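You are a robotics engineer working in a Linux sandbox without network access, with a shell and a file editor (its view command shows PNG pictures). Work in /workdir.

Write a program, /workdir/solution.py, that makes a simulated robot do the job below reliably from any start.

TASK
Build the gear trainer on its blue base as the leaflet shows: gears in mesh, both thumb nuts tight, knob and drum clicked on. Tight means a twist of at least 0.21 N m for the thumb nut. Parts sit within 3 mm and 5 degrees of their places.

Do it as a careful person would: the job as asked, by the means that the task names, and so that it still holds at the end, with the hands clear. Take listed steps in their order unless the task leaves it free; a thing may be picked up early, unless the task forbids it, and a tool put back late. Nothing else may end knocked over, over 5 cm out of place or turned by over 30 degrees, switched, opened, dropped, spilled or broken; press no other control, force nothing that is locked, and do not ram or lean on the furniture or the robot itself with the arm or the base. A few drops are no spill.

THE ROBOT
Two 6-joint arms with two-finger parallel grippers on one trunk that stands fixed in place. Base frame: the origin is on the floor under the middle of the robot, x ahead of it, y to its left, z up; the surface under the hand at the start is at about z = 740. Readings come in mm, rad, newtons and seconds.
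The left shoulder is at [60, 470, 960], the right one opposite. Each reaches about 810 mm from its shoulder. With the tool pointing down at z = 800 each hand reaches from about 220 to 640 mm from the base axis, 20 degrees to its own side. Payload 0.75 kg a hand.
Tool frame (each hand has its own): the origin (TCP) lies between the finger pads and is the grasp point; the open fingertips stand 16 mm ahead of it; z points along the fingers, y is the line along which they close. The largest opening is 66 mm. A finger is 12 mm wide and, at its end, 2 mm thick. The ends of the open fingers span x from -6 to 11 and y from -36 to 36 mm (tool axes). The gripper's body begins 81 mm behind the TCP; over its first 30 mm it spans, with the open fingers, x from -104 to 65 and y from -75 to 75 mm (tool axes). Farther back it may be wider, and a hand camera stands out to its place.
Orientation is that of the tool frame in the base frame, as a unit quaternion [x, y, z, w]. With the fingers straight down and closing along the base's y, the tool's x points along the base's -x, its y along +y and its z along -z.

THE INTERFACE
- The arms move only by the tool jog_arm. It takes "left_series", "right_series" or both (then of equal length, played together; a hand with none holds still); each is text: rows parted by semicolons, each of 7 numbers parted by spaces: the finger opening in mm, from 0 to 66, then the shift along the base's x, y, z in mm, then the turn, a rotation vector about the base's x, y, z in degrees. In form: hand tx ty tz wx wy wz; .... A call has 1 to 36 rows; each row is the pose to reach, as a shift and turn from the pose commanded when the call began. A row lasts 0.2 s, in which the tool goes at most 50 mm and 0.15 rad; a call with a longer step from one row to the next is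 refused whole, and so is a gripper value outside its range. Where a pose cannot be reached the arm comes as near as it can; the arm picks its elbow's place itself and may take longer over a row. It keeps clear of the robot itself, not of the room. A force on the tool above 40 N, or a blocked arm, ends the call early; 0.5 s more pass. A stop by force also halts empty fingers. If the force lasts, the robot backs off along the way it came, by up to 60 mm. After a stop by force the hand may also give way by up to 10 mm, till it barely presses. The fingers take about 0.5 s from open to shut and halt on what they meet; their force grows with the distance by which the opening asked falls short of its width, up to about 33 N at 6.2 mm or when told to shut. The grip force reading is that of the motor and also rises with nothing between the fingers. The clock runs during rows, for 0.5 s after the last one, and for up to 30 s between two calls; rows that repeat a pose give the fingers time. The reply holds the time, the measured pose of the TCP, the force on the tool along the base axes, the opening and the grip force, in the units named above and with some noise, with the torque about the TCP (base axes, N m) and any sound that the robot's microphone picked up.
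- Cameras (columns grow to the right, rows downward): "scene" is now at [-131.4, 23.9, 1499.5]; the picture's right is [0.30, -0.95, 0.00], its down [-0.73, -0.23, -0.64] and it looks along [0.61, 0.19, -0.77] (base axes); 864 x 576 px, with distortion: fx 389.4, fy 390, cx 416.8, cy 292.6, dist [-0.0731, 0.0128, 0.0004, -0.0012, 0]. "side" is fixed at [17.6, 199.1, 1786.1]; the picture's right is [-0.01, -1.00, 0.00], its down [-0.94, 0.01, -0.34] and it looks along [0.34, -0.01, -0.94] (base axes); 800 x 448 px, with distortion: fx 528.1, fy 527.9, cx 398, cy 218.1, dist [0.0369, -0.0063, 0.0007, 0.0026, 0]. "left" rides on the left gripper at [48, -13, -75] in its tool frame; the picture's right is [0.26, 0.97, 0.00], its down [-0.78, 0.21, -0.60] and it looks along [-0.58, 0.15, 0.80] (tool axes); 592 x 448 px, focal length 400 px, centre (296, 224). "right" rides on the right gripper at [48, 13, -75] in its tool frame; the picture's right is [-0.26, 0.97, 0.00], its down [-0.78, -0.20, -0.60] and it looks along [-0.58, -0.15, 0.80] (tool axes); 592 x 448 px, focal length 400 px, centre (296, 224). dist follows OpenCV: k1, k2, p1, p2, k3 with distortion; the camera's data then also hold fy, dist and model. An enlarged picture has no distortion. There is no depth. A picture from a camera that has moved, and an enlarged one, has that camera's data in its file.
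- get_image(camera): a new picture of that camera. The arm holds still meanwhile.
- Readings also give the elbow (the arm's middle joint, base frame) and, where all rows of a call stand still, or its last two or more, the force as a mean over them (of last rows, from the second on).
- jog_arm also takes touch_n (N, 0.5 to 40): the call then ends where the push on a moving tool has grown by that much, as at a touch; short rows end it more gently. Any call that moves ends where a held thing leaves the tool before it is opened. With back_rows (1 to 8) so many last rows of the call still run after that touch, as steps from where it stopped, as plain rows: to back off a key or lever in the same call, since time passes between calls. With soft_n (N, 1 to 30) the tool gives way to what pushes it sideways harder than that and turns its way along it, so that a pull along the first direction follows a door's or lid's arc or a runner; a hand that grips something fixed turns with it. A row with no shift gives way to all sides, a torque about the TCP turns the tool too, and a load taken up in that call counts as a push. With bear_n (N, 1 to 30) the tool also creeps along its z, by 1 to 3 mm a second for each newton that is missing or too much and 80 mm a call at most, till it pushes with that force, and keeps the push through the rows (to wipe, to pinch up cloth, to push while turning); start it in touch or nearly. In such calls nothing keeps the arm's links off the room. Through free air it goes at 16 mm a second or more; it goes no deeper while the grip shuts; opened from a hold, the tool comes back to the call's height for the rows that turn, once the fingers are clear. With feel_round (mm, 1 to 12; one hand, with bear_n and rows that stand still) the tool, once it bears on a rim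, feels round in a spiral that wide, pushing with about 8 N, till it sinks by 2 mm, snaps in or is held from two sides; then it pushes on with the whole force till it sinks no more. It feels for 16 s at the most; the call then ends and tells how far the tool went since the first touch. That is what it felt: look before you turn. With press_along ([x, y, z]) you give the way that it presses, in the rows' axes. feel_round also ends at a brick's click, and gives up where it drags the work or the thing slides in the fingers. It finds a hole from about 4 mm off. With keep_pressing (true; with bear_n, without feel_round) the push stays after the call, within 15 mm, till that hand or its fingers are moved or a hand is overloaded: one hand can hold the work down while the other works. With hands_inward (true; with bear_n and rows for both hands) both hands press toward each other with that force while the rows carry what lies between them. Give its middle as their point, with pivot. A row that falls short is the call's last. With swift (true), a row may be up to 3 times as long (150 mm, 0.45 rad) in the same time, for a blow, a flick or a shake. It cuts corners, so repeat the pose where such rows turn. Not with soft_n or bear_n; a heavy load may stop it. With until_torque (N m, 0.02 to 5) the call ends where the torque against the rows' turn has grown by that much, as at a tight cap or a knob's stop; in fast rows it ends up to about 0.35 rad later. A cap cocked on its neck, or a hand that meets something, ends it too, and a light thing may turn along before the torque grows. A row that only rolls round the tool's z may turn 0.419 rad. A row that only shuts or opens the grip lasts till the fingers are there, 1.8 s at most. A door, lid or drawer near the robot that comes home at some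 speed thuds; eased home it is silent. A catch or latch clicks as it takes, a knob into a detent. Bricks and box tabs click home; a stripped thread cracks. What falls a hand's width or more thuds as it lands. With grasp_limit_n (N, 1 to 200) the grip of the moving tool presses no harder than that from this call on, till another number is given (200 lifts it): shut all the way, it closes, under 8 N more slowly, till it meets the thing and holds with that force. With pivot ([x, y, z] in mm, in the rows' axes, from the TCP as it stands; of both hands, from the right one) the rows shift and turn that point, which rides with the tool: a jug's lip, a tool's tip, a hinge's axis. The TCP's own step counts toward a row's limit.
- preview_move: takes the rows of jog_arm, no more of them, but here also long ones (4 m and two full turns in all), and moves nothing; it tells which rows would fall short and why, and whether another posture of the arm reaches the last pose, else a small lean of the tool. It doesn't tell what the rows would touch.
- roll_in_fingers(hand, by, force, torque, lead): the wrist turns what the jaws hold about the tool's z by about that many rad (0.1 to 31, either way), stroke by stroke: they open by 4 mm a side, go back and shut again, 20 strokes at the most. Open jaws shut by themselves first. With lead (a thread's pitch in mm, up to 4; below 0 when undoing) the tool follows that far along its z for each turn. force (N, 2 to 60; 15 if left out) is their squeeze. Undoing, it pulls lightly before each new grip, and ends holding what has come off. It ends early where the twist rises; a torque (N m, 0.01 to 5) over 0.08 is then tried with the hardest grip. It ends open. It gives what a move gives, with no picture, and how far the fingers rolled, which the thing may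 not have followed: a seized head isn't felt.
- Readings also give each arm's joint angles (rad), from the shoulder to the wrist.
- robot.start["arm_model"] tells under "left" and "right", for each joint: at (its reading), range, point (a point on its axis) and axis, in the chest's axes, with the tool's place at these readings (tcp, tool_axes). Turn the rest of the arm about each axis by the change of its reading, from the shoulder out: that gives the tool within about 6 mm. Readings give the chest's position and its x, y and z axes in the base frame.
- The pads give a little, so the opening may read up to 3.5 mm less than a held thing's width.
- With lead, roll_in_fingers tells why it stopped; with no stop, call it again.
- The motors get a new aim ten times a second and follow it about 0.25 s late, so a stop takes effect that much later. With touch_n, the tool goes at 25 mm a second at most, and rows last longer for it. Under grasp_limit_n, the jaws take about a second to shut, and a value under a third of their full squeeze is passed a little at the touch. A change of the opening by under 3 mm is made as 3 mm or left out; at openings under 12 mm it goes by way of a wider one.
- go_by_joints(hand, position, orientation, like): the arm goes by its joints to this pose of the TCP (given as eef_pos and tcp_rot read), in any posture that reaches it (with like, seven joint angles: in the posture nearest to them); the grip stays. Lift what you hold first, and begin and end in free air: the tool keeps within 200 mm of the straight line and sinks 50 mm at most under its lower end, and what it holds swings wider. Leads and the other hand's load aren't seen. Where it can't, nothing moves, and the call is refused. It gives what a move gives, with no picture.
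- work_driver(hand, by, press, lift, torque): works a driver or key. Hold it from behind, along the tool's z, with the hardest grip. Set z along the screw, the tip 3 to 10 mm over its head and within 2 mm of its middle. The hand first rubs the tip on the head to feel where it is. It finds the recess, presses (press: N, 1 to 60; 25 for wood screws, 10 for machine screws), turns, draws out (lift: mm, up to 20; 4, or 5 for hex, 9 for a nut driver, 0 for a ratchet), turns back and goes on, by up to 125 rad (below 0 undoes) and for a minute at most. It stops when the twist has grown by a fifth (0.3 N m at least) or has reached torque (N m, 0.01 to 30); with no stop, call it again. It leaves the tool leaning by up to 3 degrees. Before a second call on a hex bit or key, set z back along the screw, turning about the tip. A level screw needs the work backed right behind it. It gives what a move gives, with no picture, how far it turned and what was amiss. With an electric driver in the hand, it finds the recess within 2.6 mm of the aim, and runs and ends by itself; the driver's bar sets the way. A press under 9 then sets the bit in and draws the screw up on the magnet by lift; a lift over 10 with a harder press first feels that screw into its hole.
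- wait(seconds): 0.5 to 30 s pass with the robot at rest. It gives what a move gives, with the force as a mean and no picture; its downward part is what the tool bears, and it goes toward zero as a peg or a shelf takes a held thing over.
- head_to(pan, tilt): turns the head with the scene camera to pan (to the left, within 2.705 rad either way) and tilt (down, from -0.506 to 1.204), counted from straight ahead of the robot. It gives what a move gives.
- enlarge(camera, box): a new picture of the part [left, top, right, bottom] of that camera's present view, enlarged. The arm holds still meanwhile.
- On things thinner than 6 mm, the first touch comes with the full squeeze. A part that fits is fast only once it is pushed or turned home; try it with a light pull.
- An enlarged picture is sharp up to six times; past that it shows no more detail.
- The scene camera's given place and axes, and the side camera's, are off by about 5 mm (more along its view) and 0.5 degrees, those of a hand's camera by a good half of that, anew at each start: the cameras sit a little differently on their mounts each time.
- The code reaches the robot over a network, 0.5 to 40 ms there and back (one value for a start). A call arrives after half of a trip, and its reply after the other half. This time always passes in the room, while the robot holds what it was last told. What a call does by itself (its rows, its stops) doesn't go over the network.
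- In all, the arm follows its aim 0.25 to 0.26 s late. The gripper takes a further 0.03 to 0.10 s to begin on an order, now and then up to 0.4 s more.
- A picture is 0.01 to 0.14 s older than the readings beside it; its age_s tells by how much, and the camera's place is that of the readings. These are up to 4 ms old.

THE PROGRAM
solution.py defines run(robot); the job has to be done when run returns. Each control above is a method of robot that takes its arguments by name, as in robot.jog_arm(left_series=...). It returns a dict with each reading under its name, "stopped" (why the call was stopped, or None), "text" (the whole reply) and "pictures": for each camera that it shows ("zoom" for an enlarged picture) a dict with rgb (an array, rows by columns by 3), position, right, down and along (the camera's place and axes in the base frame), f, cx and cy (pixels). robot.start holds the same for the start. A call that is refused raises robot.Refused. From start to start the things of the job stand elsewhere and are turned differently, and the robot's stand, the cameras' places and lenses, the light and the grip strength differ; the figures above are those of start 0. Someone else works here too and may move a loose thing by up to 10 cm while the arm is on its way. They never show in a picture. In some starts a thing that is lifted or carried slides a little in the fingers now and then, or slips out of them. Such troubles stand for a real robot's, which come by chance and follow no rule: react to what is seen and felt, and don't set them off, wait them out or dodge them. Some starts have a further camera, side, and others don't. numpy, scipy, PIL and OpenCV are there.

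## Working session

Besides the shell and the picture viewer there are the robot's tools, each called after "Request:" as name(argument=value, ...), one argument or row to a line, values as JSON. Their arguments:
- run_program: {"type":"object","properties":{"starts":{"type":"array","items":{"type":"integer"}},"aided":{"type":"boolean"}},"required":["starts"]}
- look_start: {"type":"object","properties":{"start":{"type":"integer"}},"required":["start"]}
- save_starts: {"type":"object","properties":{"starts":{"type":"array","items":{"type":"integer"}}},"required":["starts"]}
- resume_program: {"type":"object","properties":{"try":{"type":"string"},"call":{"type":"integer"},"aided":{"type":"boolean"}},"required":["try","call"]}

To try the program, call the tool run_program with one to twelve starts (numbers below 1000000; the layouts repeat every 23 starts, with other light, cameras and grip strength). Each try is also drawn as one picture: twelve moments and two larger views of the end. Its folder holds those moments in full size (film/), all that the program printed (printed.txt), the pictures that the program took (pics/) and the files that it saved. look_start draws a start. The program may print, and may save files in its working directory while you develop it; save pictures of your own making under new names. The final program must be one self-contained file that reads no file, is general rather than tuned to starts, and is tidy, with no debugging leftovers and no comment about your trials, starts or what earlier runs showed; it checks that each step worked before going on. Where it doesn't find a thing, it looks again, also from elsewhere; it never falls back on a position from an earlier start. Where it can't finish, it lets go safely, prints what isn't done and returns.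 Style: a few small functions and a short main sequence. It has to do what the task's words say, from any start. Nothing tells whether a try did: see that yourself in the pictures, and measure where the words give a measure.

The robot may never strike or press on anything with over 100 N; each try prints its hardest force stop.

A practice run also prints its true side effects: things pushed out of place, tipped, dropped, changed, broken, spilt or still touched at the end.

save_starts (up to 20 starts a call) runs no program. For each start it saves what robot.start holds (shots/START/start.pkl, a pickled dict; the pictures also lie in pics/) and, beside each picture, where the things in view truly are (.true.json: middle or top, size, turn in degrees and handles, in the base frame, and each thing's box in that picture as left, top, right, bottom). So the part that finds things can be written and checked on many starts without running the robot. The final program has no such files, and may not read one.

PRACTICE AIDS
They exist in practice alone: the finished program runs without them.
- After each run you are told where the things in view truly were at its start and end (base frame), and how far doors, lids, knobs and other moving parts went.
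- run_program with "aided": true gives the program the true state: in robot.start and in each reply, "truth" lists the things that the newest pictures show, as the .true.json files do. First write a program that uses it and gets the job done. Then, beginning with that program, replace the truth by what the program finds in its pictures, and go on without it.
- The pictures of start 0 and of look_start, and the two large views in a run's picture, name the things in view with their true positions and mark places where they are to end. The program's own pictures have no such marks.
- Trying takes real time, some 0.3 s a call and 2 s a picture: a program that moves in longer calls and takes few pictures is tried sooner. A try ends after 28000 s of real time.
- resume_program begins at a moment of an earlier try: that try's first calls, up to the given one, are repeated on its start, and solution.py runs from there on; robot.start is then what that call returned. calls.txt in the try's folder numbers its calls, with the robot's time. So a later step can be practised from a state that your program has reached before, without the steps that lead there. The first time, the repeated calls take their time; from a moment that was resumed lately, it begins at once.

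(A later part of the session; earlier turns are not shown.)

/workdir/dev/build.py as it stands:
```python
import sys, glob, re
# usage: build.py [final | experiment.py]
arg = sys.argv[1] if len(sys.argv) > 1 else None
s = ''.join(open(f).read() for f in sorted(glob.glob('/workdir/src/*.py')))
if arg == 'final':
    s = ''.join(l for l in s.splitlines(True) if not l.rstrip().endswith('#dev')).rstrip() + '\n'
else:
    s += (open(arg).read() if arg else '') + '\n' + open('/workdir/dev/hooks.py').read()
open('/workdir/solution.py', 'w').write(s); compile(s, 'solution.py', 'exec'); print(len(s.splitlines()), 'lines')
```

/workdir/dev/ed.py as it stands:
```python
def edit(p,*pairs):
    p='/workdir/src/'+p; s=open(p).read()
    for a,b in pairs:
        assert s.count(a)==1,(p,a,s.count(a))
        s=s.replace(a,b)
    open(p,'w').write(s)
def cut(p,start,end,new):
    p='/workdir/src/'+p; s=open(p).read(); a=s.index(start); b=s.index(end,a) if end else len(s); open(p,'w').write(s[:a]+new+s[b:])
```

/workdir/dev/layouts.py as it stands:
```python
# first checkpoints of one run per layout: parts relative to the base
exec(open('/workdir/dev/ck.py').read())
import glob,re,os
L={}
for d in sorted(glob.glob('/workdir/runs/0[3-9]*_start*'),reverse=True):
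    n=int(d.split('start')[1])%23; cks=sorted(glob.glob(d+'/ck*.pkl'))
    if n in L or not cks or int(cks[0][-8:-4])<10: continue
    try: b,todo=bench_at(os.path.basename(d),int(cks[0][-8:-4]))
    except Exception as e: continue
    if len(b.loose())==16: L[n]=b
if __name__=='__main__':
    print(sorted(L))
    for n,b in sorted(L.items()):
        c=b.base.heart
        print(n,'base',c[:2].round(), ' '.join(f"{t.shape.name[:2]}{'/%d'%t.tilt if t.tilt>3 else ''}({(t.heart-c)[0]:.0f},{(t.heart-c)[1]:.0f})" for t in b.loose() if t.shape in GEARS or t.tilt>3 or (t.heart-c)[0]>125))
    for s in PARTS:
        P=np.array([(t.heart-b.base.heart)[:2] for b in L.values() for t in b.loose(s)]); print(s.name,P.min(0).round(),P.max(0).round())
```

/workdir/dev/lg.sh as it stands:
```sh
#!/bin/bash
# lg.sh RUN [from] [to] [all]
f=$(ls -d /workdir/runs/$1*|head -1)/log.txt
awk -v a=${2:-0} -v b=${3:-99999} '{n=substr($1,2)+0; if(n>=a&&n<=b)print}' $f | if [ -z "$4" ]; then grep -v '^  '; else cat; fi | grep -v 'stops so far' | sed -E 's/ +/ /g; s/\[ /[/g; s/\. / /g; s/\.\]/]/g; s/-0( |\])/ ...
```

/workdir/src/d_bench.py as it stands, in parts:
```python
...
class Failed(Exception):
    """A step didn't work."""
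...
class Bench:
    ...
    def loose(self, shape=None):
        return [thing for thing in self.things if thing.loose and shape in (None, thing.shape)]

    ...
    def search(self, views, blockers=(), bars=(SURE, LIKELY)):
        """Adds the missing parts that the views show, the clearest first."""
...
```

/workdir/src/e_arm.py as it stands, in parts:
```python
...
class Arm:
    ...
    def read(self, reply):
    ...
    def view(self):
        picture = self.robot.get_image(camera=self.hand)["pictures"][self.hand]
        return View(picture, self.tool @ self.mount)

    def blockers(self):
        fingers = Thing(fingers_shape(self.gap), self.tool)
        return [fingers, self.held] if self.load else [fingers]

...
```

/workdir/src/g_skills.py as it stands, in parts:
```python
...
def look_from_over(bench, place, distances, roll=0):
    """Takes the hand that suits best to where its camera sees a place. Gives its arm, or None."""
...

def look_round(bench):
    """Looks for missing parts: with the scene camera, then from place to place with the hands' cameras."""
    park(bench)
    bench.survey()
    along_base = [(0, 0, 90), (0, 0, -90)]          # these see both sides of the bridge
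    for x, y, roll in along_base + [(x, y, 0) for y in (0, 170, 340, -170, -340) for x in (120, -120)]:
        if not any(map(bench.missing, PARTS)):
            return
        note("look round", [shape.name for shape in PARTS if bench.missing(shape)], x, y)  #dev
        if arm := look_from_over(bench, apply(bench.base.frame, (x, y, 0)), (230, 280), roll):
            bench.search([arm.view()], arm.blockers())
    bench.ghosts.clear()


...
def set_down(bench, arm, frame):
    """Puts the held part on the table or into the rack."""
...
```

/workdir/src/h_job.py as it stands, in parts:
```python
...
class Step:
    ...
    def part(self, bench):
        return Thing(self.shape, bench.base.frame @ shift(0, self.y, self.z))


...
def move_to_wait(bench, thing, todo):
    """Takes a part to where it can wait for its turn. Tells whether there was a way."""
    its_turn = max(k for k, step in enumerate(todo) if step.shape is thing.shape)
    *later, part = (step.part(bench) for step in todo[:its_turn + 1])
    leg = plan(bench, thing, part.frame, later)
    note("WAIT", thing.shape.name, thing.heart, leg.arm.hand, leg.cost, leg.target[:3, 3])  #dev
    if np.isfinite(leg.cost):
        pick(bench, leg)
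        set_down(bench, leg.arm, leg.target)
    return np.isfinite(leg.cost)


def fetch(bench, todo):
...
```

```bash
cd /workdir; cat > /tmp/e1.py <<'EOF'
exec(open('/workdir/dev/ed.py').read())
edit('g_skills.py', ('''def look_round(bench):''','''def look_anew(bench, thing):
    """Forgets what is known of a loose part, and looks at its place from close by."""
    if arm := look_from_over(bench, thing.heart, (150, 200, 250, 300)):
        bench.things.remove(thing)
        bench.search([arm.view()], arm.blockers())


def look_round(bench):'''))
edit('h_job.py', ('''        set_down(bench, leg.arm, leg.target)
    raise Failed(f"no hand can bring''','''        set_down(bench, leg.arm, leg.target)
    for thing in bench.loose(part.shape):
        look_anew(bench, thing)
    raise Failed(f"no hand can bring'''))
EOF
python /tmp/e1.py; python dev/build.py; rm -rf old/src_046; cp -r src old/src_046; python dev/layouts.py 2>/dev/null | head -30
```

```text
2043 lines
[0, 1, 2, 3, 4, 5, 6, 7, 8, 9, 10, 11, 12, 13, 14, 15, 16, 17, 18, 19, 20, 21]
0 base [442. 161.] bu(265,325) bu(135,224) re(-160,294) gr(24,213) br(132,0) wh(-113,139) th(130,-183)
1 base [454.  59.] bu(159,306) gr(126,81) dr(206,-170) pi(163,-43) wh(-134,275) re/108(-114,100)
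2 base [460.  68.] re(237,238) gr(43,379) wh(138,121)
3 base [444.  62.] bu(170,196) re(-64,184) gr(36,382) pi/90(80,425) wh(129,53) br(134,-132)
4 base [ 452. -132.] kn(149,-138) dr(153,-54) gr/52(1,372) re/102(88,162) wh/35(167,317)
5 base [508.   4.] bu(154,396) re(60,91) gr(-4,383) dr(144,-158) wh(-64,22)
6 base [448.  64.] re(-72,332) gr(140,138) wh(127,43) th(159,-273)
7 base [488.  18.] bu(214,327) re(80,85) kn(127,-155) gr(-41,259) pi(137,11) wh(-119,151) bu(147,103)
8 base [451.  58.] bu(163,102) kn(191,-229) re(79,159) dr(209,-297) gr/52(-12,187) th(173,-97) wh/37(158,283)
9 base [495.  14.] bu(157,135) re/80(-5,194) gr(-150,385) pi(132,-26) wh(49,378)
10 base [ 446. -238.] bu(142,-17) re(114,152) gr/52(-61,237) wh(208,284)
11 base [ 483. -184.] re(-184,-53) dr(150,-13) gr(-48,307) wh/40(153,318) th(126,-188)
12 base [497.  17.] bu(132,131) kn(140,-64) re(-147,237) gr(-14,168) wh/35(-57,309)
13 base [495.   7.] bu(177,99) re(108,24) gr(207,335) th(150,-240) wh/34(141,188)
14 base [505.   1.] bu(216,328) re(-75,191) gr(147,54) wh(-125,297)
15 base [407. -77.] bu(156,265) kn(143,-180) re(131,150) gr/52(93,32) pi(180,-279) th(168,-51) wh(6,183)
16 base [ 510. -188.] bu(158,-16) re(-204,384) gr(-113,286) th(145,-75) th(166,-318) wh/35(79,188)
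17 base [500.  16.] bu(132,186) re(112,34) gr(137,341) th(130,-49) wh(-64,385)
18 base [ 543. -146.] re(73,92) gr(-19,384) wh/34(156,237)
19 base [456.  53.] bu(246,218) re(-91,280) gr(156,136) pi(136,-214) wh(18,185)
20 base [504.   6.] re(-96,272) gr(-144,365) wh/35(76,190)
21 base [499.  10.] bu(146,43) bu(161,238) re(-83,226) dr(126,-318) gr(207,316) pi(202,-300) wh/36(-78,68)
bush [-224. -187.] [265. 424.]
white gear [-134.   22.] [208. 385.]
red gear [-204.  -53.] [237. 384.]
green gear [-150.   32.] [207. 385.]
pillar [-223. -419.] [202. 425.]
bridge [-194. -261.] [134. 256.]
thumb nut [-194. -378.] [173.  86.]
```

Request:
run_program(
  starts=[133,156,61,84,45,49,51,52,54,56,57,58],
)

```text
start 133: the program ran to its end; ended at 1855 s after 851 calls; force stops 0; side effects: none; picture: runs/046_start133/film.png
truly, at the start (base frame, mm): brass bush middle [441.0, 46.0, 748.0], turned 123.0 degrees; brass bush middle [474.0, 145.0, 748.0], turned 176.0 degrees; brass bush middle [374.0, 147.0, 748.0], turned 155.0 degrees; brass bush middle [328.0, -132.0, 748.0], turned 52.0 degrees; brass bush middle [445.0, 232.0, 748.0], turned -14.0 degrees; brass bush middle [338.0, -238.0, 748.0], turned -168.0 degrees; red gear shaft middle [620.0, -48.0, 782.0], turned 70.0 degrees; white gear shaft middle [706.0, 98.0, 772.0], turned 140.0 degrees; green gear shaft middle [529.0, 244.0, 782.0], turned -177.0 degrees; bearing bridge middle [424.0, -138.0, 745.0], turned 92.0 degrees; spacer pillar middle [545.0, -351.0, 762.0], turned 3.0 degrees; spacer pillar middle [594.0, -427.0, 762.0], turned -130.0 degrees; thumb nut middle [615.0, -302.0, 747.0], turned 88.0 degrees; thumb nut middle [386.0, -442.0, 747.0], turned -111.0 degrees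; hand knob middle [345.0, -334.0, 748.0], turned -135.0 degrees; output drum middle [472.0, -368.0, 748.0], turned 116.0 degrees
truly, at the end (base frame, mm): brass bush middle [547.0, -188.0, 757.0], turned 90.0 degrees; brass bush middle [547.0, -92.0, 811.0], turned 136.0 degrees; brass bush middle [547.0, -140.0, 811.0], turned 90.0 degrees; brass bush middle [547.0, -140.0, 757.0], turned 53.0 degrees; brass bush middle [547.0, -188.0, 811.0], turned -66.0 degrees; brass bush middle [547.0, -92.0, 757.0], turned -122.0 degrees; red gear shaft middle [547.0, -92.0, 792.0], turned 96.0 degrees; white gear shaft middle [547.0, -140.0, 786.0], turned 178.0 degrees; green gear shaft middle [547.0, -188.0, 792.0], turned -106.0 degrees; bearing bridge middle [547.0, -141.0, 806.0], turned -90.0 degrees; spacer pillar middle [547.0, -36.0, 780.0], turned -100.0 degrees; spacer pillar middle [547.0, -244.0, 780.0], turned -111.0 degrees; thumb nut middle [547.0, -244.0, 818.0], turned 105.0 degrees; thumb nut middle [547.0, -36.0, 818.0], turned 140.0 degrees; hand knob middle [547.0, -92.0, 831.0], turned -55.0 degrees; output drum middle [547.0, -188.0, 831.0], turned 131.0 degrees
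Trying again: the left hand can't get to its place
Trying again: no hand can bring the white gear to its place
Trying again: the green gear isn't where it was

start 156: the program ran to its end; ended at 1698 s after 782 calls; force stops 0; side effects: none; picture: runs/046_start156/film.png
truly, at the start (base frame, mm): brass bush middle [441.0, 46.0, 748.0], turned 123.0 degrees; brass bush middle [474.0, 145.0, 748.0], turned 176.0 degrees; brass bush middle [374.0, 147.0, 748.0], turned 155.0 degrees; brass bush middle [328.0, -132.0, 748.0], turned 52.0 degrees; brass bush middle [446.0, 232.0, 748.0], turned -14.0 degrees; brass bush middle [338.0, -238.0, 748.0], turned -168.0 degrees; red gear shaft middle [620.0, -48.0, 782.0], turned 70.0 degrees; white gear shaft middle [706.0, 97.0, 772.0], turned 140.0 degrees; green gear shaft middle [529.0, 244.0, 782.0], turned -177.0 degrees; bearing bridge middle [424.0, -138.0, 745.0], turned 92.0 degrees; spacer pillar middle [545.0, -351.0, 762.0], turned 3.0 degrees; spacer pillar middle [593.0, -427.0, 762.0], turned -130.0 degrees; thumb nut middle [615.0, -302.0, 747.0], turned 88.0 degrees; thumb nut middle [386.0, -442.0, 747.0], turned -111.0 degrees; hand knob middle [345.0, -334.0, 748.0], turned -135.0 degrees; output drum middle [472.0, -368.0, 748.0], turned 116.0 degrees
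truly, at the end (base frame, mm): brass bush middle [547.0, -188.0, 757.0], turned 89.0 degrees; brass bush middle [547.0, -92.0, 811.0], turned 138.0 degrees; brass bush middle [547.0, -140.0, 811.0], turned 166.0 degrees; brass bush middle [547.0, -140.0, 757.0], turned 49.0 degrees; brass bush middle [547.0, -188.0, 811.0], turned -73.0 degrees; brass bush middle [547.0, -92.0, 757.0], turned -112.0 degrees; red gear shaft middle [547.0, -92.0, 792.0], turned 105.0 degrees; white gear shaft middle [547.0, -140.0, 786.0], turned 151.0 degrees; green gear shaft middle [547.0, -188.0, 792.0], turned -89.0 degrees; bearing bridge middle [547.0, -140.0, 806.0], turned -90.0 degrees; spacer pillar middle [547.0, -36.0, 780.0], turned -106.0 degrees; spacer pillar middle [546.0, -244.0, 780.0], turned -107.0 degrees; thumb nut middle [547.0, -244.0, 818.0], turned 101.0 degrees; thumb nut middle [547.0, -36.0, 818.0], turned 121.0 degrees; hand knob middle [547.0, -92.0, 831.0], turned -54.0 degrees; output drum middle [547.0, -188.0, 831.0], turned 132.0 degrees

start 61: the program ran to its end; ended at 1373 s after 643 calls; force stops 0; side effects: none; picture: runs/046_start61/film.png
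truly, at the start (base frame, mm): brass bush middle [256.0, 123.0, 748.0], turned 92.0 degrees; brass bush middle [213.0, 257.0, 748.0], turned -148.0 degrees; brass bush middle [252.0, 50.0, 748.0], turned -103.0 degrees; brass bush middle [274.0, 310.0, 748.0], turned -51.0 degrees; brass bush middle [208.0, -34.0, 748.0], turned -53.0 degrees; brass bush middle [556.0, 172.0, 748.0], turned -128.0 degrees; red gear shaft middle [530.0, 58.0, 782.0], turned 148.0 degrees; white gear shaft middle [406.0, 93.0, 776.0], turned -8.0 degrees; green gear shaft middle [494.0, -60.0, 770.0], turned -127.0 degrees; bearing bridge middle [316.0, -4.0, 745.0], turned -90.0 degrees; spacer pillar middle [239.0, -291.0, 762.0], turned 102.0 degrees; spacer pillar middle [571.0, -371.0, 762.0], turned 48.0 degrees; thumb nut middle [563.0, -143.0, 747.0], turned -11.0 degrees; thumb nut middle [234.0, -243.0, 747.0], turned -168.0 degrees; hand knob middle [536.0, -272.0, 748.0], turned -70.0 degrees; output drum middle [350.0, -344.0, 748.0], turned -42.0 degrees
truly, at the end (base frame, mm): brass bush middle [397.0, -138.0, 757.0], turned 7.0 degrees; brass bush middle [397.0, -138.0, 811.0], turned -3.0 degrees; brass bush middle [397.0, -90.0, 757.0], turned -121.0 degrees; brass bush middle [397.0, -90.0, 811.0], turned 74.0 degrees; brass bush middle [397.0, -42.0, 757.0], turned -120.0 degrees; brass bush middle [397.0, -42.0, 811.0], turned -154.0 degrees; red gear shaft middle [397.0, -42.0, 792.0], turned 135.0 degrees; white gear shaft middle [397.0, -90.0, 786.0], turned -98.0 degrees; green gear shaft middle [397.0, -138.0, 792.0], turned -158.0 degrees; bearing bridge middle [397.0, -90.0, 806.0], turned -90.0 degrees; spacer pillar middle [397.0, -194.0, 780.0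], turned 92.0 degrees; spacer pillar middle [397.0, 14.0, 780.0], turned 93.0 degrees; thumb nut middle [397.0, 14.0, 818.0], turned 18.0 degrees; thumb nut middle [397.0, -194.0, 818.0], turned -143.0 degrees; hand knob middle [397.0, -42.0, 831.0], turned -39.0 degrees; output drum middle [397.0, -138.0, 831.0], turned -26.0 degrees
Trying again: the green gear isn't where it was

start 84: the program ran to its end; ended at 1524 s after 726 calls; force stops 0; side effects: none; picture: runs/046_start84/film.png
truly, at the start (base frame, mm): brass bush middle [256.0, 123.0, 748.0], turned 92.0 degrees; brass bush middle [213.0, 257.0, 748.0], turned -148.0 degrees; brass bush middle [252.0, 50.0, 748.0], turned -103.0 degrees; brass bush middle [274.0, 310.0, 748.0], turned -51.0 degrees; brass bush middle [208.0, -34.0, 748.0], turned -53.0 degrees; brass bush middle [556.0, 172.0, 748.0], turned -128.0 degrees; red gear shaft middle [530.0, 58.0, 782.0], turned 148.0 degrees; white gear shaft middle [406.0, 93.0, 776.0], turned -8.0 degrees; green gear shaft middle [494.0, -60.0, 770.0], turned -127.0 degrees; bearing bridge middle [316.0, -4.0, 745.0], turned -90.0 degrees; spacer pillar middle [239.0, -291.0, 762.0], turned 102.0 degrees; spacer pillar middle [571.0, -371.0, 762.0], turned 48.0 degrees; thumb nut middle [563.0, -143.0, 747.0], turned -11.0 degrees; thumb nut middle [234.0, -243.0, 747.0], turned -168.0 degrees; hand knob middle [536.0, -272.0, 748.0], turned -70.0 degrees; output drum middle [350.0, -344.0, 748.0], turned -42.0 degrees
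truly, at the end (base frame, mm): brass bush middle [397.0, -138.0, 757.0], turned 15.0 degrees; brass bush middle [397.0, -138.0, 811.0], turned 0.0 degrees; brass bush middle [397.0, -90.0, 757.0], turned -114.0 degrees; brass bush middle [397.0, -90.0, 811.0], turned 75.0 degrees; brass bush middle [397.0, -42.0, 757.0], turned -87.0 degrees; brass bush middle [397.0, -42.0, 811.0], turned -154.0 degrees; red gear shaft middle [397.0, -42.0, 793.0], turned 142.0 degrees; white gear shaft middle [396.0, -90.0, 786.0], turned -88.0 degrees; green gear shaft middle [397.0, -138.0, 792.0], turned -179.0 degrees; bearing bridge middle [397.0, -90.0, 806.0], turned -90.0 degrees; spacer pillar middle [397.0, -194.0, 780.0], turned 97.0 degrees; spacer pillar middle [397.0, 14.0, 780.0], turned 94.0 degrees; thumb nut middle [397.0, 14.0, 818.0], turned 16.0 degrees; thumb nut middle [397.0, -194.0, 818.0], turned -154.0 degrees; hand knob middle [397.0, -42.0, 831.0], turned -38.0 degrees; output drum middle [397.0, -138.0, 831.0], turned -29.0 degrees
Trying again: the right hand can't get to its place
Trying again: the right hand can't get to its place
Trying again: the right hand can't get to its place
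Trying again: the fingers missed the bush

start 45: the program ran to its end; ended at 1546 s after 701 calls; force stops 0; side effects: none; picture: runs/046_start45/film.png
truly, at the start (base frame, mm): brass bush middle [350.0, 284.0, 748.0], turned 14.0 degrees; brass bush middle [308.0, 174.0, 748.0], turned -76.0 degrees; brass bush middle [287.0, 249.0, 748.0], turned 47.0 degrees; brass bush middle [363.0, 122.0, 748.0], turned 66.0 degrees; brass bush middle [597.0, 107.0, 748.0], turned -83.0 degrees; brass bush middle [573.0, 15.0, 748.0], turned -62.0 degrees; red gear shaft middle [430.0, 122.0, 782.0], turned -33.0 degrees; white gear shaft middle [649.0, 249.0, 772.0], turned -62.0 degrees; green gear shaft middle [459.0, 346.0, 782.0], turned 147.0 degrees; bearing bridge middle [334.0, -67.0, 745.0], turned -69.0 degrees; spacer pillar middle [584.0, -199.0, 762.0], turned 99.0 degrees; spacer pillar middle [387.0, -270.0, 762.0], turned 30.0 degrees; thumb nut middle [359.0, -319.0, 747.0], turned -56.0 degrees; thumb nut middle [497.0, -346.0, 747.0], turned 134.0 degrees; hand knob middle [379.0, -407.0, 748.0], turned 180.0 degrees; output drum middle [598.0, -309.0, 748.0], turned -52.0 degrees
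truly, at the end (base frame, mm): brass bush middle [497.0, -38.0, 757.0], turned 153.0 degrees; brass bush middle [497.0, 58.0, 757.0], turned 25.0 degrees; brass bush middle [497.0, 10.0, 811.0], turned -173.0 degrees; brass bush middle [497.0, 10.0, 757.0], turned 110.0 degrees; brass bush middle [497.0, -38.0, 811.0], turned -108.0 degrees; brass bush middle [497.0, 58.0, 811.0], turned 67.0 degrees; red gear shaft middle [497.0, 58.0, 792.0], turned -33.0 degrees; white gear shaft middle [497.0, 10.0, 786.0], turned -52.0 degrees; green gear shaft middle [497.0, -38.0, 792.0], turned -42.0 degrees; bearing bridge middle [497.0, 10.0, 806.0], turned 90.0 degrees; spacer pillar middle [497.0, -94.0, 780.0], turned 113.0 degrees; spacer pillar middle [497.0, 114.0, 780.0], turned 61.0 degrees; thumb nut middle [497.0, 114.0, 818.0], turned 166.0 degrees; thumb nut middle [497.0, -94.0, 818.0], turned 148.0 degrees; hand knob middle [497.0, 58.0, 831.0], turned 20.0 degrees; output drum middle [497.0, -38.0, 831.0], turned -29.0 degrees

start 49: the program ran to its end; ended at 1701 s after 749 calls; force stops 0; side effects: none; picture: runs/046_start49/film.png
truly, at the start (base frame, mm): brass bush middle [271.0, 302.0, 748.0], turned -65.0 degrees; brass bush middle [305.0, 433.0, 748.0], turned -118.0 degrees; brass bush middle [231.0, 50.0, 748.0], turned -100.0 degrees; brass bush middle [617.0, 256.0, 748.0], turned 46.0 degrees; brass bush middle [295.0, 360.0, 748.0], turned -35.0 degrees; brass bush middle [556.0, 186.0, 748.0], turned -20.0 degrees; red gear shaft middle [384.0, 244.0, 782.0], turned 178.0 degrees; white gear shaft middle [576.0, 112.0, 776.0], turned 106.0 degrees; green gear shaft middle [483.0, 442.0, 782.0], turned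 -164.0 degrees; bearing bridge middle [580.0, -72.0, 745.0], turned -87.0 degrees; spacer pillar middle [505.0, -327.0, 762.0], turned -176.0 degrees; spacer pillar middle [546.0, -223.0, 762.0], turned -84.0 degrees; thumb nut middle [336.0, -142.0, 747.0], turned 73.0 degrees; thumb nut middle [284.0, 147.0, 747.0], turned -143.0 degrees; hand knob middle [349.0, -266.0, 748.0], turned 22.0 degrees; output drum middle [462.0, -203.0, 748.0], turned -76.0 degrees
truly, at the end (base frame, mm): brass bush middle [447.0, 108.0, 757.0], turned -63.0 degrees; brass bush middle [447.0, 108.0, 811.0], turned 148.0 degrees; brass bush middle [447.0, 12.0, 811.0], turned 30.0 degrees; brass bush middle [447.0, 12.0, 757.0], turned 21.0 degrees; brass bush middle [448.0, 60.0, 811.0], turned 11.0 degrees; brass bush middle [447.0, 60.0, 757.0], turned -38.0 degrees; red gear shaft middle [447.0, 108.0, 792.0], turned 161.0 degrees; white gear shaft middle [448.0, 60.0, 786.0], turned -149.0 degrees; green gear shaft middle [447.0, 12.0, 792.0], turned 126.0 degrees; bearing bridge middle [447.0, 59.0, 806.0], turned -90.0 degrees; spacer pillar middle [447.0, 163.0, 780.0], turned -108.0 degrees; spacer pillar middle [447.0, -44.0, 780.0], turned -64.0 degrees; thumb nut middle [447.0, -44.0, 818.0], turned 96.0 degrees; thumb nut middle [447.0, 164.0, 818.0], turned -131.0 degrees; hand knob middle [447.0, 108.0, 831.0], turned -123.0 degrees; output drum middle [447.0, 12.0, 831.0], turned -33.0 degrees
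Trying again: the white gear isn't where it was
Trying again: the red gear isn't where it was
Trying again: the red gear isn't in its place
Trying again: the bush slipped out of the fingers

start 51: the program ran to its end; ended at 1502 s after 710 calls; force stops 0; side effects: none; picture: runs/046_start51/film.png
truly, at the start (base frame, mm): brass bush middle [384.0, 199.0, 748.0], turned -17.0 degrees; brass bush middle [604.0, 167.0, 748.0], turned 60.0 degrees; brass bush middle [440.0, 222.0, 748.0], turned -38.0 degrees; brass bush middle [314.0, 235.0, 748.0], turned -53.0 degrees; brass bush middle [650.0, 405.0, 748.0], turned 109.0 degrees; brass bush middle [337.0, -157.0, 748.0], turned 12.0 degrees; red gear shaft middle [557.0, 101.0, 782.0], turned -49.0 degrees; white gear shaft middle [434.0, 32.0, 776.0], turned 65.0 degrees; green gear shaft middle [494.0, 393.0, 782.0], turned -42.0 degrees; bearing bridge middle [352.0, 11.0, 745.0], turned -89.0 degrees; spacer pillar middle [407.0, -244.0, 762.0], turned 37.0 degrees; spacer pillar middle [438.0, -355.0, 762.0], turned -64.0 degrees; thumb nut middle [416.0, -111.0, 747.0], turned 94.0 degrees; thumb nut middle [486.0, -252.0, 747.0], turned 98.0 degrees; hand knob middle [592.0, -276.0, 748.0], turned 157.0 degrees; output drum middle [640.0, -148.0, 748.0], turned -25.0 degrees
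truly, at the end (base frame, mm): brass bush middle [497.0, 58.0, 811.0], turned -61.0 degrees; brass bush middle [497.0, 10.0, 811.0], turned 46.0 degrees; brass bush middle [497.0, 58.0, 757.0], turned -57.0 degrees; brass bush middle [497.0, -38.0, 811.0], turned 152.0 degrees; brass bush middle [497.0, 10.0, 757.0], turned 73.0 degrees; brass bush middle [497.0, -38.0, 757.0], turned -73.0 degrees; red gear shaft middle [497.0, 58.0, 792.0], turned -52.0 degrees; white gear shaft middle [497.0, 10.0, 786.0], turned 66.0 degrees; green gear shaft middle [497.0, -38.0, 792.0], turned 124.0 degrees; bearing bridge middle [497.0, 9.0, 806.0], turned -90.0 degrees; spacer pillar middle [497.0, -94.0, 780.0], turned 63.0 degrees; spacer pillar middle [497.0, 114.0, 780.0], turned 8.0 degrees; thumb nut middle [497.0, 114.0, 818.0], turned 158.0 degrees; thumb nut middle [497.0, -94.0, 818.0], turned 107.0 degrees; hand knob middle [497.0, 58.0, 831.0], turned 136.0 degrees; output drum middle [497.0, -38.0, 831.0], turned 11.0 degrees
Trying again: the bush isn't where it was

start 52: the program ran to its end; ended at 1506 s after 707 calls; force stops 0; side effects: none; picture: runs/046_start52/film.png
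truly, at the start (base frame, mm): brass bush middle [368.0, 270.0, 748.0], turned -99.0 degrees; brass bush middle [271.0, 107.0, 748.0], turned 130.0 degrees; brass bush middle [563.0, 445.0, 748.0], turned -49.0 degrees; brass bush middle [506.0, 229.0, 748.0], turned -101.0 degrees; brass bush middle [249.0, 242.0, 748.0], turned -180.0 degrees; brass bush middle [261.0, -31.0, 748.0], turned 152.0 degrees; red gear shaft middle [374.0, 392.0, 782.0], turned -86.0 degrees; white gear shaft middle [574.0, 103.0, 776.0], turned 43.0 degrees; green gear shaft middle [586.0, 198.0, 782.0], turned -93.0 degrees; bearing bridge middle [341.0, -74.0, 745.0], turned 80.0 degrees; spacer pillar middle [356.0, -249.0, 762.0], turned -76.0 degrees; spacer pillar middle [447.0, -214.0, 762.0], turned -96.0 degrees; thumb nut middle [555.0, -142.0, 747.0], turned -5.0 degrees; thumb nut middle [607.0, -212.0, 747.0], turned 3.0 degrees; hand knob middle [503.0, -222.0, 748.0], turned 38.0 degrees; output drum middle [480.0, -150.0, 748.0], turned -180.0 degrees
truly, at the end (base frame, mm): brass bush middle [447.0, 108.0, 811.0], turned -112.0 degrees; brass bush middle [447.0, 60.0, 757.0], turned 146.0 degrees; brass bush middle [447.0, 108.0, 757.0], turned -91.0 degrees; brass bush middle [447.0, 12.0, 757.0], turned -119.0 degrees; brass bush middle [447.0, 12.0, 811.0], turned -109.0 degrees; brass bush middle [447.0, 60.0, 811.0], turned 162.0 degrees; red gear shaft middle [447.0, 108.0, 792.0], turned -118.0 degrees; white gear shaft middle [447.0, 60.0, 786.0], turned 33.0 degrees; green gear shaft middle [447.0, 12.0, 792.0], turned -127.0 degrees; bearing bridge middle [447.0, 60.0, 806.0], turned 90.0 degrees; spacer pillar middle [447.0, 164.0, 780.0], turned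 -26.0 degrees; spacer pillar middle [447.0, -44.0, 780.0], turned -81.0 degrees; thumb nut middle [447.0, 164.0, 818.0], turned 43.0 degrees; thumb nut middle [447.0, -44.0, 818.0], turned 22.0 degrees; hand knob middle [447.0, 108.0, 831.0], turned -6.0 degrees; output drum middle [447.0, 12.0, 831.0], turned -166.0 degrees

start 54: the program ran to its end; ended at 1596 s after 756 calls; force stops 0; side effects: none; picture: runs/046_start54/film.png
truly, at the start (base frame, mm): brass bush middle [310.0, 212.0, 748.0], turned -145.0 degrees; brass bush middle [322.0, 283.0, 748.0], turned -82.0 degrees; brass bush middle [240.0, 419.0, 748.0], turned 124.0 degrees; brass bush middle [250.0, 59.0, 748.0], turned -71.0 degrees; brass bush middle [609.0, 163.0, 748.0], turned 112.0 degrees; brass bush middle [357.0, 419.0, 748.0], turned -88.0 degrees; red gear shaft middle [524.0, 220.0, 782.0], turned 131.0 degrees; white gear shaft middle [605.0, 343.0, 772.0], turned -109.0 degrees; green gear shaft middle [434.0, 244.0, 770.0], turned -13.0 degrees; bearing bridge middle [345.0, 33.0, 745.0], turned -94.0 degrees; spacer pillar middle [349.0, -266.0, 762.0], turned 118.0 degrees; spacer pillar middle [414.0, -158.0, 762.0], turned 9.0 degrees; thumb nut middle [545.0, 57.0, 747.0], turned -57.0 degrees; thumb nut middle [619.0, -35.0, 747.0], turned -118.0 degrees; hand knob middle [639.0, -167.0, 748.0], turned -84.0 degrees; output drum middle [657.0, -235.0, 748.0], turned 116.0 degrees
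truly, at the end (base frame, mm): brass bush middle [447.0, 59.0, 811.0], turned -82.0 degrees; brass bush middle [447.0, 12.0, 757.0], turned -45.0 degrees; brass bush middle [447.0, 107.0, 811.0], turned 24.0 degrees; brass bush middle [447.0, 60.0, 757.0], turned -12.0 degrees; brass bush middle [447.0, 12.0, 811.0], turned 90.0 degrees; brass bush middle [447.0, 108.0, 757.0], turned -122.0 degrees; red gear shaft middle [447.0, 107.0, 792.0], turned 139.0 degrees; white gear shaft middle [447.0, 60.0, 786.0], turned 168.0 degrees; green gear shaft middle [447.0, 12.0, 792.0], turned 7.0 degrees; bearing bridge middle [447.0, 60.0, 806.0], turned -90.0 degrees; spacer pillar middle [447.0, -44.0, 780.0], turned 84.0 degrees; spacer pillar middle [447.0, 163.0, 780.0], turned 84.0 degrees; thumb nut middle [447.0, 164.0, 818.0], turned -44.0 degrees; thumb nut middle [447.0, -44.0, 818.0], turned 174.0 degrees; hand knob middle [447.0, 107.0, 831.0], turned -38.0 degrees; output drum middle [447.0, 12.0, 831.0], turned 150.0 degrees
Trying again: the bush isn't where it was
Trying again: the red gear isn't to be seen in the fingers
Trying again: the red gear slipped out of the fingers
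Trying again: the thumb nut slipped out of the fingers

start 56: the program ran to its end; ended at 1340 s after 643 calls; force stops 0; side effects: none; picture: runs/046_start56/film.png
truly, at the start (base frame, mm): brass bush middle [437.0, 158.0, 748.0], turned 7.0 degrees; brass bush middle [352.0, -82.0, 748.0], turned 127.0 degrees; brass bush middle [236.0, 168.0, 748.0], turned 123.0 degrees; brass bush middle [290.0, 57.0, 748.0], turned -154.0 degrees; brass bush middle [588.0, -256.0, 748.0], turned 93.0 degrees; brass bush middle [343.0, 4.0, 748.0], turned 136.0 degrees; red gear shaft middle [561.0, -88.0, 782.0], turned 111.0 degrees; white gear shaft middle [654.0, 44.0, 776.0], turned 99.0 degrees; green gear shaft middle [384.0, -5.0, 770.0], turned -23.0 degrees; bearing bridge middle [306.0, -267.0, 745.0], turned -58.0 degrees; spacer pillar middle [470.0, -476.0, 762.0], turned 135.0 degrees; spacer pillar middle [428.0, -440.0, 762.0], turned -87.0 degrees; thumb nut middle [563.0, -365.0, 747.0], turned -168.0 degrees; thumb nut middle [282.0, -618.0, 747.0], turned 52.0 degrees; hand knob middle [405.0, -590.0, 748.0], turned 61.0 degrees; output drum middle [313.0, -437.0, 748.0], turned 119.0 degrees
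truly, at the end (base frame, mm): brass bush middle [447.0, -288.0, 811.0], turned -53.0 degrees; brass bush middle [447.0, -240.0, 757.0], turned 109.0 degrees; brass bush middle [447.0, -192.0, 811.0], turned 163.0 degrees; brass bush middle [447.0, -288.0, 757.0], turned 161.0 degrees; brass bush middle [447.0, -192.0, 757.0], turned 107.0 degrees; brass bush middle [447.0, -240.0, 811.0], turned 106.0 degrees; red gear shaft middle [447.0, -192.0, 792.0], turned 126.0 degrees; white gear shaft middle [447.0, -240.0, 786.0], turned -3.0 degrees; green gear shaft middle [447.0, -288.0, 792.0], turned -34.0 degrees; bearing bridge middle [447.0, -240.0, 806.0], turned -90.0 degrees; spacer pillar middle [447.0, -136.0, 780.0], turned 175.0 degrees; spacer pillar middle [447.0, -344.0, 780.0], turned -72.0 degrees; thumb nut middle [447.0, -136.0, 818.0], turned -131.0 degrees; thumb nut middle [447.0, -344.0, 818.0], turned 99.0 degrees; hand knob middle [447.0, -192.0, 831.0], turned 115.0 degrees; output drum middle [447.0, -288.0, 831.0], turned 136.0 degrees

start 57: the program ran to its end; ended at 1589 s after 744 calls; force stops 0; side effects: none; picture: runs/046_start57/film.png
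truly, at the start (base frame, mm): brass bush middle [315.0, 206.0, 748.0], turned 91.0 degrees; brass bush middle [593.0, -39.0, 748.0], turned 75.0 degrees; brass bush middle [318.0, 87.0, 748.0], turned -141.0 degrees; brass bush middle [358.0, -122.0, 748.0], turned -71.0 degrees; brass bush middle [393.0, 187.0, 748.0], turned -63.0 degrees; brass bush middle [409.0, -70.0, 748.0], turned 163.0 degrees; red gear shaft middle [314.0, -244.0, 782.0], turned -116.0 degrees; white gear shaft middle [653.0, 128.0, 772.0], turned -48.0 degrees; green gear shaft middle [449.0, 117.0, 782.0], turned 9.0 degrees; bearing bridge middle [550.0, -451.0, 745.0], turned 91.0 degrees; spacer pillar middle [394.0, -194.0, 762.0], turned -136.0 degrees; spacer pillar middle [372.0, -251.0, 762.0], turned 25.0 degrees; thumb nut middle [623.0, -377.0, 747.0], turned 90.0 degrees; thumb nut middle [608.0, -266.0, 747.0], turned 135.0 degrees; hand knob middle [393.0, -446.0, 748.0], turned 174.0 degrees; output drum middle [646.0, -203.0, 748.0], turned 115.0 degrees
truly, at the end (base frame, mm): brass bush middle [497.0, -238.0, 811.0], turned -149.0 degrees; brass bush middle [498.0, -190.0, 811.0], turned 109.0 degrees; brass bush middle [497.0, -238.0, 757.0], turned 157.0 degrees; brass bush middle [497.0, -190.0, 757.0], turned -91.0 degrees; brass bush middle [497.0, -142.0, 811.0], turned -107.0 degrees; brass bush middle [497.0, -142.0, 757.0], turned 164.0 degrees; red gear shaft middle [497.0, -142.0, 792.0], turned -135.0 degrees; white gear shaft middle [498.0, -190.0, 786.0], turned 119.0 degrees; green gear shaft middle [497.0, -238.0, 792.0], turned 55.0 degrees; bearing bridge middle [497.0, -190.0, 806.0], turned 90.0 degrees; spacer pillar middle [497.0, -86.0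, 780.0], turned -114.0 degrees; spacer pillar middle [497.0, -294.0, 780.0], turned 11.0 degrees; thumb nut middle [497.0, -86.0, 818.0], turned 108.0 degrees; thumb nut middle [497.0, -294.0, 818.0], turned 129.0 degrees; hand knob middle [497.0, -142.0, 831.0], turned 149.0 degrees; output drum middle [497.0, -238.0, 831.0], turned 135.0 degrees
Trying again: the bush has moved
Trying again: the bush doesn't go in

start 58: the program ran to its end; ended at 1462 s after 704 calls; force stops 0; side effects: none; picture: runs/046_start58/film.png
truly, at the start (base frame, mm): brass bush middle [344.0, 391.0, 748.0], turned 41.0 degrees; brass bush middle [566.0, 410.0, 748.0], turned -19.0 degrees; brass bush middle [281.0, 271.0, 748.0], turned 140.0 degrees; brass bush middle [629.0, 140.0, 748.0], turned -73.0 degrees; brass bush middle [297.0, 130.0, 748.0], turned 152.0 degrees; brass bush middle [293.0, 65.0, 748.0], turned 4.0 degrees; red gear shaft middle [351.0, 247.0, 782.0], turned 78.0 degrees; white gear shaft middle [437.0, 320.0, 772.0], turned -59.0 degrees; green gear shaft middle [483.0, 178.0, 782.0], turned 43.0 degrees; bearing bridge middle [383.0, -88.0, 745.0], turned 102.0 degrees; spacer pillar middle [295.0, -163.0, 762.0], turned 127.0 degrees; spacer pillar middle [520.0, -130.0, 762.0], turned -104.0 degrees; thumb nut middle [602.0, -243.0, 747.0], turned -35.0 degrees; thumb nut middle [612.0, 48.0, 747.0], turned -159.0 degrees; hand knob middle [636.0, -55.0, 748.0], turned -60.0 degrees; output drum middle [468.0, -203.0, 748.0], turned 153.0 degrees
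truly, at the end (base frame, mm): brass bush middle [497.0, 10.0, 811.0], turned 156.0 degrees; brass bush middle [497.0, 10.0, 757.0], turned -48.0 degrees; brass bush middle [497.0, 58.0, 811.0], turned -149.0 degrees; brass bush middle [497.0, -38.0, 811.0], turned -89.0 degrees; brass bush middle [497.0, -38.0, 757.0], turned 103.0 degrees; brass bush middle [497.0, 58.0, 757.0], turned 84.0 degrees; red gear shaft middle [497.0, 58.0, 792.0], turned 40.0 degrees; white gear shaft middle [497.0, 10.0, 786.0], turned 48.0 degrees; green gear shaft middle [497.0, -38.0, 792.0], turned -48.0 degrees; bearing bridge middle [497.0, 10.0, 806.0], turned 90.0 degrees; spacer pillar middle [497.0, 113.0, 780.0], turned 107.0 degrees; spacer pillar middle [497.0, -94.0, 780.0], turned -119.0 degrees; thumb nut middle [497.0, -94.0, 818.0], turned -22.0 degrees; thumb nut middle [497.0, 114.0, 818.0], turned 9.0 degrees; hand knob middle [497.0, 58.0, 831.0], turned -61.0 degrees; output drum middle [497.0, -38.0, 831.0], turned 131.0 degrees
```

```bash
cd /workdir; cat dev/tr.sh; grep -h "FAST" runs/046_*/log.txt | cut -c1-170; grep -n "TROUBLE\|LEG white\|LEG bush" runs/046_start84/log.txt | cut -c1-200; grep -n "TROUBLE\|LEG white" runs/046_start133/log.txt | cut -c1-200
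```

```text
#!/bin/bash
# tr.sh RUNPREFIX : troubles per start
for d in /workdir/runs/$1*; do r=$(basename $d); echo "== $r"; /workdir/dev/lg.sh $r | grep -E "TROUBLE|NOT HOME|WAIT|FAST|TEXT|CRASH|look round" | grep -vE "torque grew|snap|left the tool" | cut -c1-150 | head -${2:-14}; done
c672 t1432 FAST True [ 0.   0.   0.   0.   0.   0.   0.   0.   0.   0.   0.   0.   0.   0.   0.   0.   0.   0.   0.   0.   0.  20.1 16.  39.5] counted 0.00 seen [-0.1 -0.
c782 t1734 FAST True [ 0.   0.   0.   0.   0.  14.   0.   0.  24.9 38. ] counted 0.08 seen [ 0.  -0.2  0.4]
c611 t1288 FAST True [ 0.   0.   0.   0.   0.   0.   0.   0.   0.   0.   0.   0.   0.   0.   0.   0.   0.   0.   0.   0.   0.  35.9 33.4] counted 0.00 seen [ 0.2 -0.2  0.
c694 t1550 FAST True [ 0.   0.   0.   0.   0.   0.  45.9] counted 0.00 seen [ 0.3 -0.2  0.2]
c535 t1143 FAST True [ 0.   0.   0.   0.   0.   0.   0.  26.  20.  33.1 35. ] counted 0.00 seen [-0.3 -0.4  0.4]
c624 t1395 FAST True [ 0.   0.   0.   0.   0.   0.  46.2] counted 0.00 seen [-0.   0.6  1.6]
c581 t1264 FAST True [ 0.   0.  14.9  0.   0.   0.   0.   0.   0.  14.1  0.  38. ] counted 0.01 seen [0.2 0.4 0.7]
c675 t1547 FAST True [ 0.   0.   0.   0.   0.   0.  43.8] counted 0.01 seen [-0.3 -0.2  0.6]
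c505 t1043 FAST True [ 0.  0.  0.  0.  0.  0. 24. 34. 35.] counted 0.03 seen [ 0.3  0.5 -0. ]
c633 t1356 FAST True [ 0.   0.   0.   0.   0.   0.  33.8 38.9] counted 0.08 seen [ 0.4 -0.2 -1. ]
c515 t1038 FAST True [14.1  0.   0.   0.   0.   0.   0.   0.   0.   0.   0.  13.  35.3 47. ] counted 0.05 seen [ 0.4 -0.1 -0.8]
c629 t1341 FAST True [ 0.   0.   0.   0.   0.   0.  32.  36.3] counted 0.02 seen [ 0.3 -0.3 -0.7]
c531 t1058 FAST True [ 0.   0.   0.   0.   0.   0.  28.1 16.9 22.  32.1 35.9] counted 0.03 seen [-0.3  0.   1. ]
c677 t1432 FAST True [ 0.   0.   0.   0.   0.   0.  37.8] counted 0.01 seen [-0.1  0.3  1.6]
c452 t916 FAST True [ 0.   0.   0.   0.   0.   0.  36.8] counted 0.00 seen [0.2 0.4 1.3]
c550 t1190 FAST True [ 0.   0.   0.   0.   0.   0.  23.1 36. ] counted 0.00 seen [ 0.4 -0.2 -0.2]
c592 t1221 FAST True [ 0.  0.  0.  0.  0.  0. 41.] counted 0.08 seen [0.6 0.3 1.9]
c678 t1473 FAST True [ 0.   0.   0.   0.   0.   0.  48.9] counted 0.01 seen [0.1 0.1 1.5]
c471 t971 FAST True [ 0.   0.   0.   0.   0.   0.   0.  38.1] counted 0.00 seen [0.1 0.1 1.2]
c625 t1317 FAST True [ 0.  0.  0.  0.  0.  0.  0. 30. 30. 35.] counted 0.09 seen [-0.3 -0.1  0.3]
c445 t930 FAST True [ 0.   0.   0.   0.   0.   0.  36.7] counted 0.08 seen [ 0.2 -0.3  1.5]
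c582 t1275 FAST True [ 0.   0.   0.   0.   0.   0.  13.   0.  13.  13.  64.1] counted 0.00 seen [-0.1 -0.3  0.5]
c540 t1072 FAST True [ 0.   0.   0.   0.   0.   0.  41.8] counted 0.07 seen [ 0.3 -0.5  2. ]
c637 t1360 FAST True [ 0.   0.   0.   0.   0.   0.  44.1] counted 0.03 seen [-0.1 -0.   1. ]
30:c43 t90 LEG bush 0 [255.2  45.9 750.9] tilt 0.09 right 0.04 last lean -0.09 slack 18
66:c67 t139 LEG bush 48.00 [211.8 -39.8 750.8] tilt 0.06 right 0.60 last lean -9.94 slack 18
105:c88 t166 TROUBLE the right hand can't get to its place
107:c88 t166 LEG bush 48.00 [211.3 -34.6 750.9] tilt 0.05 right 0.60 last lean -9.95 slack 18
133:c102 t187 TROUBLE the right hand can't get to its place
135:c102 t187 LEG bush 48.00 [211.5 -34.6 751. ] tilt 0.04 right 0.60 last lean -9.96 slack 18
161:c116 t208 TROUBLE the right hand can't get to its place
163:c116 t208 LEG bush 48.00 [211.3 -34.7 751.1] tilt 0.04 right 0.60 last lean -9.97 slack 18
191:c133 t234 TROUBLE the fingers missed the bush
208:c155 t282 LEG bush 48.00 [216.1 -62.2 750.9] tilt 0.04 right 0.59 last lean -9.98 slack 18
252:c183 t328 LEG bush -48.00 [258.8 118.8 750.9] tilt 0.10 right 1.28 last lean -15.03 slack 18
281:c202 t361 LEG white gear 0 [408.8  89.  769.5] tilt 0.19 right 2.86 last lean 29.82 slack 18
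476:c348 t628 LEG bush 0 [276.  305.9 750.9] tilt 0.18 left 3.03 last lean 29.95 slack 18
510:c373 t676 LEG bush 48.00 [559.8 169.1 750.9] tilt 0.19 left 0.98 last lean -15.14 slack 18
548:c400 t720 LEG bush -48.00 [214.5 254.  750.9] tilt 0.01 left 5.03 last lean 40.00 slack 18
124:c101 t204 LEG white gear 0 [711.5 101.4 767.3] tilt 36.42 left 61.03 [406.   59.4 743.5] lean -56.09 slack 18
140:c118 t241 TROUBLE the left hand can't get to its place
142:c118 t241 LEG white gear 0 [711.7 100.1 766.7] tilt 33.21 left inf last lean -109.26 slack 18
144:c121 t253 TROUBLE no hand can bring the white gear to its place
146:c121 t253 LEG white gear 0 [711.6 100.9 764.8] tilt 36.56 left 61.20 [406.   59.4 743.5] lean -54.08 slack 18
165:c140 t297 LEG white gear 0 [406.   42.1 767.4] tilt 36.00 right 1.26 last lean 21.00 slack 18
253:c218 t459 TROUBLE the green gear isn't where it was
```

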